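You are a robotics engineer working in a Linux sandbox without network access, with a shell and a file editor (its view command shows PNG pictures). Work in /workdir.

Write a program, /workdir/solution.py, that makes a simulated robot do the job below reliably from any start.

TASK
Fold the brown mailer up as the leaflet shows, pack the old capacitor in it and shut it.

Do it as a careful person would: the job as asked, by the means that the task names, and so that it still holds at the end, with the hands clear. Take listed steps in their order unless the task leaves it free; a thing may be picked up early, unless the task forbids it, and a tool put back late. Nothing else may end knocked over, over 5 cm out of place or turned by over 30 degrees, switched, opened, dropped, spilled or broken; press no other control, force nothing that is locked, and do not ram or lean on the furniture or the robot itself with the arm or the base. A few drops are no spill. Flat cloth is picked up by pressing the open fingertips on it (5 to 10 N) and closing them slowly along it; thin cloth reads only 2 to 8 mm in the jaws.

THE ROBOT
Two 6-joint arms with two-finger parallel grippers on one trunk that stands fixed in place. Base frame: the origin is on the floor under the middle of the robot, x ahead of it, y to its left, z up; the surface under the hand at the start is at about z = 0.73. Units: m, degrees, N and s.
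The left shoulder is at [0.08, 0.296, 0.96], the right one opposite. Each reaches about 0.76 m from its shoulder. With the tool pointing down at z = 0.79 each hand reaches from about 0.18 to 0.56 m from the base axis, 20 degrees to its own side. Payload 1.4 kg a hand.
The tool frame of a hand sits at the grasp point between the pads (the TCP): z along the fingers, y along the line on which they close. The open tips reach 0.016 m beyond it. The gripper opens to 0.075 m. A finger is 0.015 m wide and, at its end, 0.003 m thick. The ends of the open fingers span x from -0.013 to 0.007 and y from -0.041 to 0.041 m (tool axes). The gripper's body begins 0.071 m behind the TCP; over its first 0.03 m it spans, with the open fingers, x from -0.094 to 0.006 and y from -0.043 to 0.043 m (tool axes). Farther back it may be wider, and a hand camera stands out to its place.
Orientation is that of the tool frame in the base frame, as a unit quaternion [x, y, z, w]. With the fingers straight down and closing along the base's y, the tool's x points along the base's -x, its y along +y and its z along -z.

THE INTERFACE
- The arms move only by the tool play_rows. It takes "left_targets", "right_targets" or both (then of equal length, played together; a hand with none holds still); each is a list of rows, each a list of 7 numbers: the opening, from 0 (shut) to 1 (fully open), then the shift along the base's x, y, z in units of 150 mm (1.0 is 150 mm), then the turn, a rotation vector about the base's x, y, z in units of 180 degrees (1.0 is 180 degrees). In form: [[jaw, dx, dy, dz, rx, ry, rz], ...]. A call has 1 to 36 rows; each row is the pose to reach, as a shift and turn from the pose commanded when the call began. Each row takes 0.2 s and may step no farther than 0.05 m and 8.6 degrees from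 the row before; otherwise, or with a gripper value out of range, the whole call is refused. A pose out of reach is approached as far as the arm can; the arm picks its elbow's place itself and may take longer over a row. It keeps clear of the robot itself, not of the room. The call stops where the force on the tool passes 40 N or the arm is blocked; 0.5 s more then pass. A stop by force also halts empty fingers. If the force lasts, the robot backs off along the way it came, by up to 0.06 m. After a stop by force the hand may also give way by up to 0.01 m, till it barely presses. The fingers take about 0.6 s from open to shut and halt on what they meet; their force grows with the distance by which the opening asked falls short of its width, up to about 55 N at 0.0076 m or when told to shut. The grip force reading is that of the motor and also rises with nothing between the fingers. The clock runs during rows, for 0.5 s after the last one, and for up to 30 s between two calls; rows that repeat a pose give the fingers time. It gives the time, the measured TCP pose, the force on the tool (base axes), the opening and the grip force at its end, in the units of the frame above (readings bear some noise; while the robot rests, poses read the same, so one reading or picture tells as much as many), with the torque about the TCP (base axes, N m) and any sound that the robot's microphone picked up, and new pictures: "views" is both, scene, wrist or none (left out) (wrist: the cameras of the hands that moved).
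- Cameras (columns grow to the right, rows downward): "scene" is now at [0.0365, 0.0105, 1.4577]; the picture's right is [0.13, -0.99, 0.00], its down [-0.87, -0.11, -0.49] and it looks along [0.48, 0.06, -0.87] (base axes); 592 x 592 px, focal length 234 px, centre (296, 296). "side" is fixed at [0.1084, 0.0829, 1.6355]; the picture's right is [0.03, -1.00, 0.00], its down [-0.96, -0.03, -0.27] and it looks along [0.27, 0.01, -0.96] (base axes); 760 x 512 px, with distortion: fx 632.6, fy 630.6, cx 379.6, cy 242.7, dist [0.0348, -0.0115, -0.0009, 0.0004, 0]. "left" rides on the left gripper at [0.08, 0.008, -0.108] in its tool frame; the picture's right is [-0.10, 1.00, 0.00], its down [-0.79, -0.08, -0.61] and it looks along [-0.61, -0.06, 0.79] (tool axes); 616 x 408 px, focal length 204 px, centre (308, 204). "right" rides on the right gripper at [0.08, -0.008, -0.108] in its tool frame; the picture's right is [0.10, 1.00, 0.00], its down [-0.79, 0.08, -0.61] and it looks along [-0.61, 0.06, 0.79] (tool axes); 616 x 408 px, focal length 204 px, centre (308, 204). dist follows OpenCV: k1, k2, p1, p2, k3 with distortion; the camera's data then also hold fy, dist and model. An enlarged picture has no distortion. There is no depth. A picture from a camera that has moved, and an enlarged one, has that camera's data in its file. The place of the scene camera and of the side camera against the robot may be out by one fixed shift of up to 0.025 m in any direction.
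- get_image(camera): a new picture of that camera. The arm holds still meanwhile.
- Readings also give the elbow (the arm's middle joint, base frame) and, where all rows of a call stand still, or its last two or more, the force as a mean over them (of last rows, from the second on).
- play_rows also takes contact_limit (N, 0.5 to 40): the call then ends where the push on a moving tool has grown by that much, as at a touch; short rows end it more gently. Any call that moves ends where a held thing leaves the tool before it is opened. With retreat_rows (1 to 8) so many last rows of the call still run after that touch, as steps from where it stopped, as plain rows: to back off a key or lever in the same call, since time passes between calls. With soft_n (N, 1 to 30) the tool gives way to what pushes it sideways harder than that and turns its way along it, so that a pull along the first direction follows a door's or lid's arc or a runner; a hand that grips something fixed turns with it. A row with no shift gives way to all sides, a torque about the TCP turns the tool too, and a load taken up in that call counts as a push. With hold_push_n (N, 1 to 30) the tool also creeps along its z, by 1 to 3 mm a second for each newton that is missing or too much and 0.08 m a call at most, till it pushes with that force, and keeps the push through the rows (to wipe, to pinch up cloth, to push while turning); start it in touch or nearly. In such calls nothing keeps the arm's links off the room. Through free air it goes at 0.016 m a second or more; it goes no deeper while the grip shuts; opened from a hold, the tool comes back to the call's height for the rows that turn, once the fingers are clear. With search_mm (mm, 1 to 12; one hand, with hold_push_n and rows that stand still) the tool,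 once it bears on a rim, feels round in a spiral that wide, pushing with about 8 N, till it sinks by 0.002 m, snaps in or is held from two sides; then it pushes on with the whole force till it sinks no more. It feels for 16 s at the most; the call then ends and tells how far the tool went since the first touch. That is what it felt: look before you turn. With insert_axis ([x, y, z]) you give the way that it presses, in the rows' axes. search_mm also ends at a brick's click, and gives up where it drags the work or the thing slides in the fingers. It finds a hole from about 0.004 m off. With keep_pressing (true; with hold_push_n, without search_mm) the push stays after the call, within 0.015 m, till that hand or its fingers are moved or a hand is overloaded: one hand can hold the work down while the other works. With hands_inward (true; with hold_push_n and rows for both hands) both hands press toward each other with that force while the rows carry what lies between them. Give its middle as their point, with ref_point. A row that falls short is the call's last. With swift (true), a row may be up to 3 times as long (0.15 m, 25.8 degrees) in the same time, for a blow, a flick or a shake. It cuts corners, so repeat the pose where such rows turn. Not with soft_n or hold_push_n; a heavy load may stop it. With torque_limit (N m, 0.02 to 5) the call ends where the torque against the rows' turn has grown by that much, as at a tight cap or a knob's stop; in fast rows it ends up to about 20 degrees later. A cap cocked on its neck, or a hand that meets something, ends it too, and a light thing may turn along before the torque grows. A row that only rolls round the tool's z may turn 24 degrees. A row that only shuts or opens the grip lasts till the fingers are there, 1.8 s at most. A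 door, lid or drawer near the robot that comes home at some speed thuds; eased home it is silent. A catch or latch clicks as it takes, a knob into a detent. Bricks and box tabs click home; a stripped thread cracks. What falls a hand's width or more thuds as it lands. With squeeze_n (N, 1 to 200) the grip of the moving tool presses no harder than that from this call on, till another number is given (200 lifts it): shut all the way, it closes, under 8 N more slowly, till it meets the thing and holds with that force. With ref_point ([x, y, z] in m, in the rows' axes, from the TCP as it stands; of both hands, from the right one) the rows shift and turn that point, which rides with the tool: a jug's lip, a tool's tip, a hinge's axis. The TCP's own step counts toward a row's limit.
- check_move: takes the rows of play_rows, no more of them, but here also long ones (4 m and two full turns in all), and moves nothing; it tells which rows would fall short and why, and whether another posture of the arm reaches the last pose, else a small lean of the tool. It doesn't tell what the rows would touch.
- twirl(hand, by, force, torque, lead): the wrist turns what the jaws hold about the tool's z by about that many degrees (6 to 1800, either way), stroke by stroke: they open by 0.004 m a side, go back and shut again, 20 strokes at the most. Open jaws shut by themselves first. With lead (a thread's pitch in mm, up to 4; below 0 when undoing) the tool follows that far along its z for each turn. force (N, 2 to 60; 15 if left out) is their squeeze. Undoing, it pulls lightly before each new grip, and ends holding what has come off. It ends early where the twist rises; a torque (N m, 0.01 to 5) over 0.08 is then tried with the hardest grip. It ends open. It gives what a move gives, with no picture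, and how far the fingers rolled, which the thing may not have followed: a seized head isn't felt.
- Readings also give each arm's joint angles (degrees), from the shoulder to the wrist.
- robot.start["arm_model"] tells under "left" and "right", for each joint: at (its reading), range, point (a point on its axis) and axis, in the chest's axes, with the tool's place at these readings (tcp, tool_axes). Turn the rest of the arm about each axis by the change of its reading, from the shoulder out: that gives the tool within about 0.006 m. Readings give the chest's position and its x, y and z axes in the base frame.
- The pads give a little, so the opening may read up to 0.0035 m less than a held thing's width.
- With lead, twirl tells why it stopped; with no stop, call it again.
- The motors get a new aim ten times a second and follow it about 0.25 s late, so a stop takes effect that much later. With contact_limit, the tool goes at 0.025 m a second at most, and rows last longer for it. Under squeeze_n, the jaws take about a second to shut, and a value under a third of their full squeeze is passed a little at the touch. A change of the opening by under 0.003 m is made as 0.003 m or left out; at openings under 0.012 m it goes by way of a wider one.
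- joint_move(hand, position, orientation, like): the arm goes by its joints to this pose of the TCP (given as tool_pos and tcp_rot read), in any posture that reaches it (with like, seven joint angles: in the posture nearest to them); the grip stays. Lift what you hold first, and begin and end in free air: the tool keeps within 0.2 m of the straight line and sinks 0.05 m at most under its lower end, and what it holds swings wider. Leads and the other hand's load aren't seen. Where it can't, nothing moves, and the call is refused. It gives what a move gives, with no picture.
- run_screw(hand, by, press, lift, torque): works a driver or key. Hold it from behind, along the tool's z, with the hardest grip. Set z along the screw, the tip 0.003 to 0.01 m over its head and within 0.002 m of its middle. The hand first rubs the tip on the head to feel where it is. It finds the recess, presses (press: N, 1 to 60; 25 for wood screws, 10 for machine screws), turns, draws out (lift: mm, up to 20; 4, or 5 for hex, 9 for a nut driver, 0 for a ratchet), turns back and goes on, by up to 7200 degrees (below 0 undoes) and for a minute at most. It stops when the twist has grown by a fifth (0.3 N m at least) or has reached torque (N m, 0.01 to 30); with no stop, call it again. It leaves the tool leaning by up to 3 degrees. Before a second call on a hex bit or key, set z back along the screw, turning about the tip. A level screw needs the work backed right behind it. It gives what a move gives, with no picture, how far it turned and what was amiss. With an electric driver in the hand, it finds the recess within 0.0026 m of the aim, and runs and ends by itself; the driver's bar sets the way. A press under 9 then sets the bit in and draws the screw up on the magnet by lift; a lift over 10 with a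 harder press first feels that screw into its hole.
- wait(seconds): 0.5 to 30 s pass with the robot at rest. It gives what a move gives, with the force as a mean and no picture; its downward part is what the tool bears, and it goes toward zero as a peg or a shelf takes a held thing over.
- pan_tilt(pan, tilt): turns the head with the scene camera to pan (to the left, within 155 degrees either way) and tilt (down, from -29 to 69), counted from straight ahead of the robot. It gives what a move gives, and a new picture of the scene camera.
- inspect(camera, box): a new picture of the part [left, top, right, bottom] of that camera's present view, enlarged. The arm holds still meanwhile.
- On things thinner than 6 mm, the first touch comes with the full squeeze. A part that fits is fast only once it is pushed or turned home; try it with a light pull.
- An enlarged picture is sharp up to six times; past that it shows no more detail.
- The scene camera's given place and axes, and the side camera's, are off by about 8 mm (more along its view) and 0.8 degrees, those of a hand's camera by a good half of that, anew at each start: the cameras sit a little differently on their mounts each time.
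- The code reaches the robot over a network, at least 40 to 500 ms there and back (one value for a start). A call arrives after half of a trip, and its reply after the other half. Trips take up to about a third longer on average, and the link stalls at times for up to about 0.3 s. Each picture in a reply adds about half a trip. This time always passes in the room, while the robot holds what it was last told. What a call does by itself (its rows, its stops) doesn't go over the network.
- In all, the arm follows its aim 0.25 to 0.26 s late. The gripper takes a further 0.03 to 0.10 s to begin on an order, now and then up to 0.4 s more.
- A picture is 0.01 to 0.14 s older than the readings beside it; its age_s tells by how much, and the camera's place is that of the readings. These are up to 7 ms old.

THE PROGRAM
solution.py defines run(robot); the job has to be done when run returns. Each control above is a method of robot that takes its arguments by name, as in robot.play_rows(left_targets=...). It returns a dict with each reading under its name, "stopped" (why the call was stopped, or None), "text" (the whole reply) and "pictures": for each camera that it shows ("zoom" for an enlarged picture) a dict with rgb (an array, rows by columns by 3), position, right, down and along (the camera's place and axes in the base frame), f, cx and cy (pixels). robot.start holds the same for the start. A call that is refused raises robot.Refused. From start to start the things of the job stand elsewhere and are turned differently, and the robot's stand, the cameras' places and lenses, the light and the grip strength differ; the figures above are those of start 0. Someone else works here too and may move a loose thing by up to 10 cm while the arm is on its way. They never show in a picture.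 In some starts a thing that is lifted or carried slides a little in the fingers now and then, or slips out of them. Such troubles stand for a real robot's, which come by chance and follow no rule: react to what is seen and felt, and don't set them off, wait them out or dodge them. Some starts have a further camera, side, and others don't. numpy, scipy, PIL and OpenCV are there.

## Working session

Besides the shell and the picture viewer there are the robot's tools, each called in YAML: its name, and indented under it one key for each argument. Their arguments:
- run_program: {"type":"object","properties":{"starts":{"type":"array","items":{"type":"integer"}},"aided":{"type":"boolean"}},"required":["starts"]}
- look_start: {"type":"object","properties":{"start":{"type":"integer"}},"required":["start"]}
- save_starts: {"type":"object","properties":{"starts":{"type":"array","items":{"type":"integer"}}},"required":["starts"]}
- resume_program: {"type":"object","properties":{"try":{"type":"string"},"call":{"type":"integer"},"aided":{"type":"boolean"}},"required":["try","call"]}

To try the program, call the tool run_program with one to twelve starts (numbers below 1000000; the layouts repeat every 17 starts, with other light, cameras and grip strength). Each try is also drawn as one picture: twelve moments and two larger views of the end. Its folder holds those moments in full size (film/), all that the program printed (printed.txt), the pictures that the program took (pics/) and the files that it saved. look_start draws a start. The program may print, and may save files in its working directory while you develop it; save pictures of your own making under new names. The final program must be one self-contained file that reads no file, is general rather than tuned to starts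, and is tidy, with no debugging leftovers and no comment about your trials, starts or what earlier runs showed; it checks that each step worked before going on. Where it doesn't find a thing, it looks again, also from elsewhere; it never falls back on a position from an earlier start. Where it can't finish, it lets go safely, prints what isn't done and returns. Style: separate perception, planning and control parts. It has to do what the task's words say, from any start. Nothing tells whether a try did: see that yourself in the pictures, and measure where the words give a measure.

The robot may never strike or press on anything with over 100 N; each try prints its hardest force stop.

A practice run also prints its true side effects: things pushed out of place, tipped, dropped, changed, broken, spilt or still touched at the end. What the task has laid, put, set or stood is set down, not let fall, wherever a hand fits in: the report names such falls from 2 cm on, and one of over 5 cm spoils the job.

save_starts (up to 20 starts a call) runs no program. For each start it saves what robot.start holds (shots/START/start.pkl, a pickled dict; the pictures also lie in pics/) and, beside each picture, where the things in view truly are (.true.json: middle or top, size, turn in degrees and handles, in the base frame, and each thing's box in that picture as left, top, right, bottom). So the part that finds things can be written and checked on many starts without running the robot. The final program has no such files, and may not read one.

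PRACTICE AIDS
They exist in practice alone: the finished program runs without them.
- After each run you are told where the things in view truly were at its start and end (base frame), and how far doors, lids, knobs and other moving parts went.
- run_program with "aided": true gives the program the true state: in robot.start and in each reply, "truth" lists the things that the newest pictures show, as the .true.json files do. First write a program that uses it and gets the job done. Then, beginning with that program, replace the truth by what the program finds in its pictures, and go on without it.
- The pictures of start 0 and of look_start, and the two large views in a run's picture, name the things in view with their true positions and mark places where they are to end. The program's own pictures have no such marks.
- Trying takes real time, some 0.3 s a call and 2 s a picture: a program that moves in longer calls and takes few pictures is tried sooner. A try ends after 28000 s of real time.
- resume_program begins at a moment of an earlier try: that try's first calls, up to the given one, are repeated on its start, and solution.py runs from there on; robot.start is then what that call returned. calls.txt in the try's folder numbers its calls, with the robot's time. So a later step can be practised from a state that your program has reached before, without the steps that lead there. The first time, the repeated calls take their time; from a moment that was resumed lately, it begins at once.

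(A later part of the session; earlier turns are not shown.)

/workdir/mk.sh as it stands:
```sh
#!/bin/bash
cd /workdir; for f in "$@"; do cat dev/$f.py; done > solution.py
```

```bash
cd /workdir; ls; wc -l dev/*.py; cat b.sh s.sh st.sh
```

```text
b.sh
dev
mk.sh
old
pics
runs
s.sh
shots
solution.py
st.sh
start0
tmp
v.sh
    32 dev/acts.py
    63 dev/base.py
    98 dev/box.py
    49 dev/calib.py
    62 dev/can.py
   209 dev/core.py
    74 dev/crease.py
    27 dev/curl0.py
    28 dev/curl1.py
    77 dev/dbg.py
    19 dev/e1.py
     5 dev/e2.py
    42 dev/e3.py
    19 dev/e4.py
    13 dev/e5.py
    15 dev/e6.py
    29 dev/e7.py
    18 dev/e8.py
    32 dev/e9.py
    52 dev/flat.py
    91 dev/job.py
    38 dev/kin.py
   108 dev/mot.py
   235 dev/ops.py
   101 dev/plan.py
    28 dev/push.py
    60 dev/see.py
    15 dev/setup12.py
    73 dev/slide.py
    47 dev/survey.py
    12 dev/truesense.py
  1771 total
cd /workdir; ./mk.sh core box see survey plan crease slide push can ops calib job dbg ${1:-truesense}
#!/bin/bash
# s.sh run : one line per step
python3 - "$@" <<'P'
import sys,re
for d in sys.argv[1:]:
    print('==',d);prev={};o='';pos=None
    for l in open(f'/workdir/runs/{d}/log.txt'):
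        l=l.rstrip()
        if l.startswith('##'): w=l.split();o=f"{w[-2]} {w[1][:4]} {w[3][:5] if w[3]!='call' else ''}"
        elif l.startswith(('stroke','slide')): m=re.search(r'(left|right).*score (-?\d+)',l);o+=f' {m[1][0]}{m[2]}'
        elif l.startswith('FAILED'): o+=' !'+l[7:47]
        elif l.startswith('  tight'): o+=' T'
        elif l.startswith('   ='):
            m=re.match(r'   = (\S+),(\S+) yaw (\S+)',l);p=[float(x) for x in m.groups()];A={k:int(v) for k,v in re.findall(r'(\w+)=(-?\d+)',l)}
            o+=' '+' '.join(f'{k}={A.get(k,0)}' for k in dict.fromkeys([*A,*prev]) if abs(A.get(k,0)-prev.get(k,0))>3)
            if not pos or abs(p[0]-pos[0])+abs(p[1]-pos[1])>7 or abs(p[2]-pos[2])>2.5: o+=f' @{p[0]:.0f},{p[1]:.0f},{p[2]:.0f}'
            print(o,end=' | ');prev=A;pos=p;o=''
    print(o)
P
st () 
{ 
    awk -v c="call $2 @" '/^##/{p=index($0,c)>0} p' runs/$1/log.txt | cut -c1-${3:-140}
}
```

```bash
cd /workdir; cat dev/core.py dev/box.py
```

```text
import copy, re
from collections import Counter
from itertools import permutations, product
import numpy as np, cv2
from scipy.optimize import least_squares
from scipy.spatial import cKDTree
from scipy.spatial.transform import Rotation
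HANDS = ('left', 'right')
X, Y, UP = np.eye(3)
DOWN = np.diag([-1., 1, -1])
OPEN = 75.
def vec(*a): return np.array(a, float)
def sind(a): return np.sin(np.radians(a))
def cosd(a): return np.cos(np.radians(a))
def norm(v): return float(np.linalg.norm(v))
def spin(a, t):
    x, y, z = a; c, s = np.cos(t), np.sin(t); C = 1 - c
    return np.array([[c+x*x*C, x*y*C-z*s, x*z*C+y*s], [x*y*C+z*s, c+y*y*C, y*z*C-x*s], [x*z*C-y*s, y*z*C+x*s, c+z*z*C]])
def expm(v):
    t = norm(v); return np.eye(3) if t < 1e-12 else spin(np.asarray(v) / t, t)
def logm(R):
    v = vec(R[2, 1]-R[1, 2], R[0, 2]-R[2, 0], R[1, 0]-R[0, 1]) / 2; s = norm(v); c = (np.trace(R) - 1) / 2
    if s < 1e-4 and c < 0: return Rotation.from_matrix(R).as_rotvec()
    return v if s < 1e-9 else v / s * np.arctan2(s, c)
def Rx(d): return spin(X, np.radians(d))
def Ry(d): return spin(Y, np.radians(d))
def Rz(d): return spin(UP, np.radians(d))
def cross(a, b):
    return np.stack([a[..., 1]*b[..., 2]-a[..., 2]*b[..., 1], a[..., 2]*b[..., 0]-a[..., 0]*b[..., 2], a[..., 0]*b[..., 1]-a[..., 1]*b[..., 0]], -1)
def wrap(a): return (a + 180) % 360 - 180
def camera_of(pic): return np.array(pic['position']) * 1000, np.array([pic['right'], pic['down'], pic['along']]).T
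class Failed(Exception): pass
def need(ok, what):
    if not ok: raise Failed(what)
class Chain:
    USED = [0, 1, 3, 4, 5, 6]
    def __init__(s, start, h):
        m = start['arm_model'][h]; U = s.USED
        o = vec(0, 0, round(start['chest position'][2], 3))
        s.at = np.radians(m['at'])[U]; s.lim = np.radians(m['range'])[U]
        s.pt = (np.array(m['point'])[U] + o) * 1000; s.ax = np.array(m['axis'])[U]; s.ax /= np.linalg.norm(s.ax, axis=1)[:, None]
        s.tcp = (np.array(m['tcp']) + o) * 1000
        u, _, vt = np.linalg.svd(np.array(m['tool_axes']).T); s.R = u @ vt
    def moved(s, shift, tilt):
        K = copy.copy(s); Q = expm(tilt); foot = s.pt[0]
        K.pt = foot + shift + (s.pt - foot) @ Q.T; K.tcp = foot + shift + Q @ (s.tcp - foot); K.ax = s.ax @ Q.T; K.R = Q @ s.R; return K
    def links(s, q):
        R = np.eye(3); t = np.zeros(3); P = []; A = []
        for i in range(6):
            P.append(R @ s.pt[i] + t); A.append(R @ s.ax[i])
            Ri = spin(s.ax[i], q[i] - s.at[i]); t = t + R @ (s.pt[i] - Ri @ s.pt[i]); R = R @ Ri
        return R @ s.tcp + t, R @ s.R, np.array(P), np.array(A)
    def fk(s, q): return s.links(q)[:2]
    def fk_many(s, Q):
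        R = np.eye(3); t = np.zeros((3, 1))
        for i in range(6):
            Ri = Rotation.from_rotvec((Q[:, i:i + 1] - s.at[i]) * s.ax[i]).as_matrix(); t = t + R @ (s.pt[i] - Ri @ s.pt[i])[..., None]; R = R @ Ri
        return R @ s.tcp + t[..., 0], R @ s.R
    def ik(s, p, R, q, it=40, clip=True):
        q = np.array(q, float)
        for _ in range(it):
            p1, R1, P, A = s.links(q); e = np.r_[p - p1, 200 * logm(R @ R1.T)]
            if norm(e) < 0.02: break
            J = np.vstack([cross(A, p1 - P).T, 200 * A.T])
            d = np.linalg.solve(J.T @ J + 10 * np.eye(6), J.T @ e)
            q = q + d * min(1, 0.5 / np.abs(d).max())
            if clip: q = np.clip(q, s.lim[:, 0], s.lim[:, 1])
        return q, norm(e)
class Key:
    """p: where the tool point `at` (x, side, z) is to be; side -1/+1 is a finger's inner face, 0 the middle"""
    def __init__(s, p=None, R=None, w=None, F=None, at=None, M=None, bite=0.):
        s.p = None if p is None else np.asarray(p, float); s.R = R; s.w = w; s.F = None if F is None else np.asarray(F, float); s.at = at
        s.M = None if M is None else np.asarray(M, float); s.bite = bite
    def offset(s, at=None):
        x, side, z = at or s.at; return vec(x, side * s.w / 2, z)
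    def tcp(s): return s.p - s.R @ s.offset()
    def point(s, at): return s.tcp() + s.R @ s.offset(at)
TIP = (0, 0, 16)
ZERO = np.zeros(3)
def fill(start, keys, step=25, turn=6):
    out = []; a = start
    for k in keys:
        at = k.at or a.at; p0 = a.point(at)
        b = Key(p0 if k.p is None else k.p, a.R if k.R is None else k.R, a.w if k.w is None else k.w, a.F if k.F is None else k.F, at, a.M if k.M is None else k.M, k.bite)
        v = logm(b.R @ a.R.T)
        n = int(np.ceil(max(1, norm(b.p - p0) / step, np.degrees(norm(v)) / turn, norm(b.F - a.F) / 4, abs(b.w - a.w) / (step * 2)) - 1e-6))
        for t in np.arange(1, n + 1) / n:
            out.append(Key(p0 + (b.p - p0) * t, expm(v * t) @ a.R, a.w + (b.w - a.w) * t, a.F + (b.F - a.F) * t, at, a.M + (b.M - a.M) * t, b.bite))
        a = b
    return out
class Arm:
    KP = vec(80, 80, 80, 10, 10, 10); FLEX = np.radians([.08, .08, .08, .65, .65, .65]); BIAS = np.radians([0, -.12, 0, 0, 0, 0])
    PLAY = np.radians([.17, 0, 0, 0, 0, 0])
    def __init__(s, start, h):
        s.h = h; s.drawn = Chain(start, h); s.adrift = False; s.read(start); s.jaw = min(OPEN, s.opening)
        p, R = s.drawn.fk(s.q); pos, axes = camera_of(start['pictures'][h]); s.mount = (pos - p) @ R, R.T @ axes
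        s.correct(np.zeros(17)); s.reach = Reach(s); s.resync()
    def correct(s, errors):
        """take on the errors of the joints' zeros (6), the foot's place (3) and tilt (2), the camera's place (3) and turn (3)"""
        s.off = np.radians(errors[:6]); s.K = s.drawn.moved(errors[6:9], np.radians([*errors[9:11], 0]))
        s.eye = s.mount[0] + errors[11:14]; s.eye_axes = expm(np.radians(errors[14:])) @ s.mount[1]
    def read(s, r):
        h = s.h
        s.q = s.drawn.ik(np.array(r[h + '_tool_pos']) * 1000, Rotation.from_quat(r[h + '_tcp_rot']).as_matrix(), np.radians(r[h + '_joint angles'])[Chain.USED], it=3, clip=False)[0]
        s.opening = r[h + '_opening'] * 1000
    def joints_of(s, pic):
        """the joints' readings when a picture was taken, less their play"""
        pos, axes = camera_of(pic); R = axes @ s.mount[1].T
        return s.drawn.ik(pos - R @ s.mount[0], R, s.q, clip=False)[0] - s.PLAY * s.slip
    def camera(s, q):
        p, R = s.K.fk(q + s.off); return p + R @ s.eye, R @ s.eye_axes
    def resync(s):
        s.qc = s.q.copy(); s.goal = s.q + s.off; s.slip = np.zeros(6); p, R = s.K.fk(s.goal); s.key = Key(p, R, s.jaw, ZERO, (0, 0, 0), ZERO)
    def inward(s, p):
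        d = (s.K.pt[0] - p) * vec(1, 1, 0); return .7 * (d / norm(d) + UP)
    def lead(s, r):
        """how far the joints' aim lies ahead of them, told by the motors' force reading"""
        p, R, P, A = s.K.links(s.q)
        return -(cross(A, p - P) @ r[s.h + '_wrist_force'] / 1000 + A @ r[s.h + '_ft_torque']) / s.KP
    def torque(s): return s.KP * (s.qc - s.q - s.BIAS)
    def joints(s): return s.q + s.off - s.FLEX * s.torque() - s.PLAY * np.tanh(s.torque() / .2)
    def now(s):
        p, R = s.K.fk(s.joints()); return Key(p, R, s.opening, ZERO, (0, 0, 0), ZERO)
    def band(s, p):
        return np.radians([.3, .6 + 3e-3 * (np.hypot(*(p - s.K.pt[0])[:2]) - 330), .55, .45, .5, .5])
    def force(s, at=TIP):
        p, R, P, A = s.K.links(s.joints()); wt = 1 / (s.band(p) * s.KP)
        return np.linalg.lstsq(cross(A, s.now().point(at) - P) / 1000 * wt[:, None], s.torque() * wt, rcond=None)[0]
    def commands(s, rows):
        out = []; q = s.goal; slip = s.slip
        for k in rows:
            q1, e = s.K.ik(k.tcp(), k.R, q, clip=False)
            dq = q1 - q; slip = slip + (np.sign(dq) - slip) * np.minimum(1, abs(dq) / np.radians(0.15)); q = q1
            p, R, P, A = s.K.links(q); tau = (cross(A, k.p - P) @ k.F + (0 if k.M is None else A @ k.M)) / 1000
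            give = tau * (1 / s.KP + s.FLEX); tau = tau / max(1, norm(give @ cross(A, k.p - P)) / 188, np.degrees(abs(give).max()) / 24)
            lead = s.band(p) * slip + tau / s.KP; qc = q - s.off + s.BIAS + lead + tau * s.FLEX + s.PLAY * np.tanh(lead * s.KP / .2)
            if e > 1 or (qc < s.K.lim[:, 0]).any() or (qc > s.K.lim[:, 1]).any(): raise Failed(f'the {s.h} hand cannot reach {k.p.round()}')
            out.append((qc, q, slip, k))
        return out
class Frame:
    def __init__(s, t=ZERO, yaw=0.): s.t = np.asarray(t, float); s.yaw = yaw; s.R = Rz(yaw)
    def out(s, p): return s.t + np.asarray(p, float) @ s.R.T
    def into(s, p): return (np.asarray(p, float) - s.t) @ s.R
    def inverse(s): return Frame(s.into(ZERO), -s.yaw)
    def key(s, k):
        f = lambda v: None if v is None else s.R @ v
        return Key(None if k.p is None else s.out(k.p), f(k.R), k.w, f(k.F), k.at, f(k.M), k.bite)
class Bot:
    """the robot's two arms; keys are given in the mailer's frame f"""
    def __init__(s, robot):
        s.r = robot; s.last = {}; s.A = {h: Arm(robot.start, h) for h in HANDS}; s.f = Frame(); s.pics = {}; s.note(robot.start)
        s.angles = dict.fromkeys(CREASES, 0.); s.loose = set(); s.can = None; s.packed = False; s.room = Room(); s.lookouts = {}; s.head = s.stations = None; s.busy = 'right'; s.held = None
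    def note(s, r):
        s.last = {**s.last, **r}; s.pics.update(r.get('pictures') or {})
        if 'left_joint angles' in r:
            for a in s.A.values(): a.read(r)
        return r
    def call(s, tool, **args):
        try: return s.note(getattr(s.r, tool)(**args))
        except s.r.Refused as why: raise Failed(f'{tool} was refused: {why}')
    def jm(s, h, p, R):
        """move by the joints, which also tells the arm's aim anew"""
        a = s.A[h]; q, _ = a.K.ik(np.asarray(p, float), R, a.goal); pc, Rc = a.drawn.fk(q - a.off)
        r = s.call('joint_move', hand=h, position=(pc / 1000).tolist(), orientation=Rotation.from_matrix(Rc).as_quat().tolist(), like=np.insert(np.degrees(q - a.off), 2, 0).tolist())
        a.adrift = False; a.qc = q - a.off; a.slip = np.tanh((a.qc - a.q) * a.KP / .2); a.goal = q; a.key = Key(p, R, a.jaw, ZERO, (0, 0, 0), ZERO)
        if r['stopped']: a.resync(); raise Failed(r['stopped'])
    def send(s, C, **kw):
        n = max(map(len, C.values())); todo = [{h: v[min(i, len(v) - 1)] for h, v in C.items()} for i in range(n)]; heard = ''
        for _ in range(n + 20):
            if not todo: break
            prev = {h: s.A[h].qc for h in C}; batch = []
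            while todo and len(batch) < 36:
                row = todo[0]; big = 0
                for h in C:
                    (p0, R0), (p1, R1) = s.A[h].drawn.fk(prev[h]), s.A[h].drawn.fk(row[h][0])
                    big = max(big, norm(p1 - p0) / 48, np.degrees(norm(logm(R1 @ R0.T))) / 8.3)
                if big > 1: row = {h: (prev[h] + (row[h][0] - prev[h]) / np.ceil(big * 1.1),) + row[h][1:] for h in C}
                else: todo.pop(0)
                batch.append(row); prev = {h: row[h][0] for h in C}
            args = {}
            for h in C:
                a = s.A[h]; p0, R0 = a.drawn.fk(a.qc); args[h + '_targets'] = rows = []
                for row in batch:
                    p, R = a.drawn.fk(row[h][0]); k = row[h][3]
                    rows.append([float(np.clip((k.w - k.bite) / OPEN, 0, 1))] + np.r_[(p - p0) / 150, logm(R @ R0.T) / np.pi].tolist())
            r = s.call('play_rows', **args, **kw); heard += r['text']; done = len(batch)
            if r['stopped'] and (m := re.search(r'row (\d+)', r['stopped'])): done = int(m.group(1))
            for h in C:
                a = s.A[h]; a.qc, a.goal, a.slip, a.key = batch[done - 1][h]; a.jaw = a.key.w
            if r['stopped'] and 'left the tool' in r['stopped']:
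                r = s.call('wait', seconds=.5); todo = batch[done - 1:] + todo
                for h in C: a = s.A[h]; a.qc = a.q + a.lead(r); a.adrift = True
            elif r['stopped'] or 'out of reach' in r['text']:
                for h in C: s.A[h].resync(); s.A[h].adrift = True
                debug('   reply:', r['text'][:400]); raise Failed(r['stopped'] or 'a hand fell short of its aim')
        return heard
    def settle(s, h, tol=1.2, tries=2, gain=.9):
        """make up for what the arm falls short of its last key"""
        a = s.A[h]
        for _ in range(tries):
            if norm(a.now().point(a.key.at) - a.key.p) < tol: break
            step = gain * (a.goal - a.joints()); s.send({h: [(a.qc + step, a.goal, a.slip, a.key)] * 2})
    def plan(s, h, keys, step=25, turn=6): return s.A[h].commands(fill(s.A[h].key, [s.f.key(k) for k in keys], step, turn))
    def go(s, h, *keys, step=25, turn=6, **kw): return s.send({h: s.plan(h, keys, step, turn)}, **kw)
    def tip(s, h, at=TIP): return s.f.into(s.A[h].now().point(at))
    def axes(s, h): return s.f.R.T @ s.A[h].now().R
def grip(head, lean=0., beta=0., flip=1):
    """jaws close along `head`; lean>0: the hand's top goes toward `head`; beta tilts it along the hinge"""
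    return Rz(head) @ Ry(lean) @ Rx(beta) @ DOWN @ Rz(90 * flip)
TABLE = 730.
def mirrored(half): return half + [(-x, y) for x, y in half[::-1]]
def panel_table():
    """name -> (parent, point on the crease, direction from the crease into the panel, outline), all on the flat blank"""
    T = {'floor': (None, None, None, mirrored([(93.3, -54), (93.3, 54)])),
         'front': ('floor', (0, -54), (0, -1), mirrored([(0.1, -95), (5.5, -96.3), (9.3, -100), (10.6, -105.2), (90, -105.2), (90, -54)])),
         'back': ('floor', (0, 54), (0, 1), mirrored([(90, 54), (90, 105)])),
         'lid': ('back', (0, 105), (0, 1), mirrored([(82.5, 105), (82.5, 209.8)])),
         'tuck': ('lid', (0, 209.8), (0, 1), mirrored([(78, 209.8), (78, 233), (76.3, 241.4), (71.6, 248.6), (64.4, 253.3), (56, 255)]))}
    ear = [(90, 57.5), (136, 57.5), (140, 62), (140, 88), (115.5, 102.3), (90, 103.5)]
    for s in (1, -1):
        for name, parent, x, pts in (
                ('front ear', 'front', 90, [(x, -y) for x, y in ear[::-1]]), ('back ear', 'back', 90, ear),
                ('outer', 'floor', 93.3, [(93.3, -55.5), (144.3, -55.5), (144.3, 55.5), (93.3, 55.5)]),
                ('top', ('outer', s), 144.3, [(144.3, -52), (151.2, -52), (151.2, 52), (144.3, 52)]),
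                ('inner', ('top', s), 151.2, [(151.2, -52), (201, -49), (201, -38), (204, -37), (204, -20), (201, -19), (201, 19), (204, 20), (204, 37), (201, 38), (201, 49), (151.2, 52)]),
                ('wing', 'lid', 81.7, [(81.7, 108), (92, 110), (103.4, 119.1), (115.3, 134.7), (124.5, 152), (124.5, 188.7), (81.7, 203.9)])):
            T[name, s] = (parent, (s * x, 0), (s, 0), [(s * a, b) for a, b in pts][::s])
    return T
PANELS = panel_table()
CREASES = [n for n in PANELS if n != 'floor']
def placements(angles):
    """name -> (R, t) that takes a flat-blank point (z = 0 at mid-thickness) into the box frame"""
    out = {}
    for name, (parent, at, way, _) in PANELS.items():
        if parent is None: out[name] = (np.eye(3), vec(0, 0, 1.5)); continue
        R, t = out[parent]; c = vec(*at, 0); Q = spin(vec(way[1], -way[0], 0), np.radians(angles.get(name, 0)))
        out[name] = (R @ Q, t + R @ (c - Q @ c))
    return out
def panel_cloud(outline, step=7):
    P = np.array(outline, float); pts = []
    for a, b in zip(P, np.roll(P, -1, 0)):
        n = int(np.ceil(norm(b - a) / step)); pts += [a + (b - a) * k / n for k in range(n)]
    lo, hi = P.min(0), P.max(0)
    pts += [(x, y) for x in np.arange(lo[0] + 6, hi[0], 12) for y in np.arange(lo[1] + 6, hi[1], 12) if cv2.pointPolygonTest(P.astype('f4'), (x, y), False) > 0]
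    return np.c_[np.array(pts), np.zeros(len(pts))]
CLOUDS = {n: panel_cloud(v[3]) for n, v in PANELS.items()}
def box_cloud(angles, names=None):
    return np.vstack([CLOUDS[n] @ R.T + t for n, (R, t) in placements(angles).items() if names is None or n in names])
def hand_gap(P, w, tip=-100.):
    """rough distance from points in the tool frame to the hand; fingers count only behind z = -tip"""
    x, y, z = P[..., 0], abs(P[..., 1]), P[..., 2]; u = 16 - z
    thick = np.minimum(3 + np.maximum(0.13 * u, 3.5 + 0.43 * (u - 27)), 25)
    side = np.maximum(7 + 0.8 * u, 48 + 1.84 * (u - 51))
    finger = np.max([x - 6, (-x - side) * np.where(u > 51, .48, .78), -x - 94, w / 2 - y, y - w / 2 - thick, -u, u - 87, tip - u], 0)
    body = np.max([x - 6, -x - 94, y - 47, z + 71, -z - 103], 0)
    motor = np.maximum(np.hypot(x + 44, y) - 36, np.maximum(z + 100, -z - 200))
    stalk = np.max([x - 90, -x, y - 14, z + 103, -z - 130], 0)
    camera = np.sqrt((x - 86) ** 2 + y ** 2 + (z + 116) ** 2) - 26
    return np.min([finger, body, motor, stalk, camera], 0)
def hand_balls():
    """(x, y, z, radius) that cover the hand behind the fingers"""
    B = [(x, y, -86, 17) for x in (-80, -44, -8) for y in (-33, 0, 33)] + [(-44, 0, z, 36) for z in (-125, -165)] + [(x, 0, -116, 14) for x in (15, 40, 60)] + [(86, 0, -116, 24)]
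    return np.array(B + [(-8, 0, -15, 14), (-20, 0, -42, 26), (-65, 0, -62, 22)], float)
BALLS = hand_balls()
class Reach:
    """closed-form kinematics for many poses at once"""
    def __init__(s, arm):
        K = arm.drawn; P, q = K.pt, K.at; s.base = vec(*P[0][:2], P[1][2]) + arm.K.pt[0] - P[0]; s.lim = np.degrees(K.lim + arm.off[:, None])
        s.r0 = np.hypot(*(P[1] - P[0])[:2]); s.l1 = norm(P[2] - P[1]); s.l2 = norm(P[3] - P[2])
        W = P[4] + K.ax[4] * ((P[5] - P[4]) @ K.ax[4]); s.l3 = norm(W - P[3]); s.w = (W - K.tcp) @ K.R
        d = P[3] - P[2]; s.bend = q[1] + q[2] - np.arctan2(np.hypot(d[0], d[1]), d[2]); s.side = np.sign(K.ax[0][2])
    def solve(s, p, R):
        W = p + R @ s.w; d = W - s.base; q1 = np.arctan2(d[:, 1], d[:, 0]); o = 0 * q1
        r = np.stack([np.cos(q1), np.sin(q1), o], 1); t = np.stack([-np.sin(q1), np.cos(q1), o], 1); z = R[:, :, 2]
        phi = np.arctan2((z * r).sum(1), z[:, 2]) % (2 * np.pi); q5 = np.arccos(np.clip((z * t).sum(1), -1, 1))
        e = r * np.sin(phi)[:, None] + UP * np.cos(phi)[:, None]; x0 = r * np.cos(phi)[:, None] - UP * np.sin(phi)[:, None]
        q6 = np.arctan2((R[:, :, 0] * cross(z, x0)).sum(1), (R[:, :, 0] * x0).sum(1))
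        J4 = W - s.l3 * e; a = ((J4 - s.base) * r).sum(1) - s.r0; b = J4[:, 2] - s.base[2]; D = np.hypot(a, b)
        g = np.arccos(np.clip((D ** 2 - s.l1 ** 2 - s.l2 ** 2) / (2 * s.l1 * s.l2), -1, 1))
        q2 = np.arctan2(a, b) - np.arctan2(s.l2 * np.sin(g), s.l1 + s.l2 * np.cos(g)); q3 = g + s.bend
        q = np.degrees(np.stack([s.side * q1, q2, q3, phi - q2 - q3, np.pi / 2 + s.side * (q5 - np.pi / 2), s.side * q6], 1))
        margin = np.minimum(np.minimum(q - s.lim[:, 0], s.lim[:, 1] - q).min(1), (s.l1 + s.l2 - 12 - D) / 3)
        margin = np.minimum(margin, 68 - abs(q[:, 4] - 90))
        E = s.base + r * (s.r0 + s.l1 * np.sin(q2))[:, None] + UP * (s.l1 * np.cos(q2))[:, None]
        n = r * -np.cos(phi)[:, None] + UP * np.sin(phi)[:, None]
        arm = np.stack([E + (J4 - E) * k for k in (0, .25, .5, .75, 1)] + [W + 45 * n], 1)
        hand = p[:, None] + BALLS[:, :3] @ R.transpose(0, 2, 1)
        upper = np.stack([s.base + (E - s.base) * k for k in (0, .25, .5)], 1)
        margin = np.minimum(margin, ((np.linalg.norm(hand[:, :, None] - upper[:, None], axis=-1).min(2) - BALLS[:, 3]).min(1) - 88) / 2)
        return q, margin, np.concatenate([hand, arm], 1)
    def jacobian(s, q, p, R, tip):
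        """the tip's speed for each joint"""
        a = np.radians(q[:, 0]) * s.side; q2 = np.radians(q[:, 1:2]); phi = np.radians(q[:, 1:4].sum(1))[:, None]
        r = np.stack([np.cos(a), np.sin(a), 0 * a], 1); t = cross(UP, r); W = p + R @ s.w; S = s.base + s.r0 * r
        e = r * np.sin(phi) + UP * np.cos(phi); n = r * np.cos(phi) - UP * np.sin(phi)
        joints = [(s.base, s.side * UP), (S, t), (S + s.l1 * (r * np.sin(q2) + UP * np.cos(q2)), t), (W - s.l3 * e, t), (W, s.side * n), (W, s.side * R[:, :, 2])]
        return np.stack([cross(axis, tip - point) for point, axis in joints], 1)
RADII = np.r_[BALLS[:, 3], 50, 45, 45, 42, 42, 38]
def poses(keys, frame):
    return frame.out(np.array([k.tcp() for k in keys])), frame.R @ np.array([k.R for k in keys])
def room_gap(room, C):
    """clearance of the arm's balls from the table, and from the robot's own platform and what stands about"""
    n = len(BALLS) - 3; table = (C[:, :n, 2] - RADII[:n]).min(1) - TABLE
    d = np.maximum(np.stack([C[..., 0] - 150, C[..., 2] - 895], -1), 0)
    return table, (np.minimum(np.linalg.norm(d, axis=-1), room.gap(C) + 15 + np.where(C[..., 1] > room.right, .3 * (C[..., 2] - TABLE), 0)) - RADII).min(1)
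def arms_gap(A, B):
    return (np.linalg.norm(A[:, :, None] - B[:, None], axis=-1) - RADII[:, None] - RADII).min((1, 2))
```

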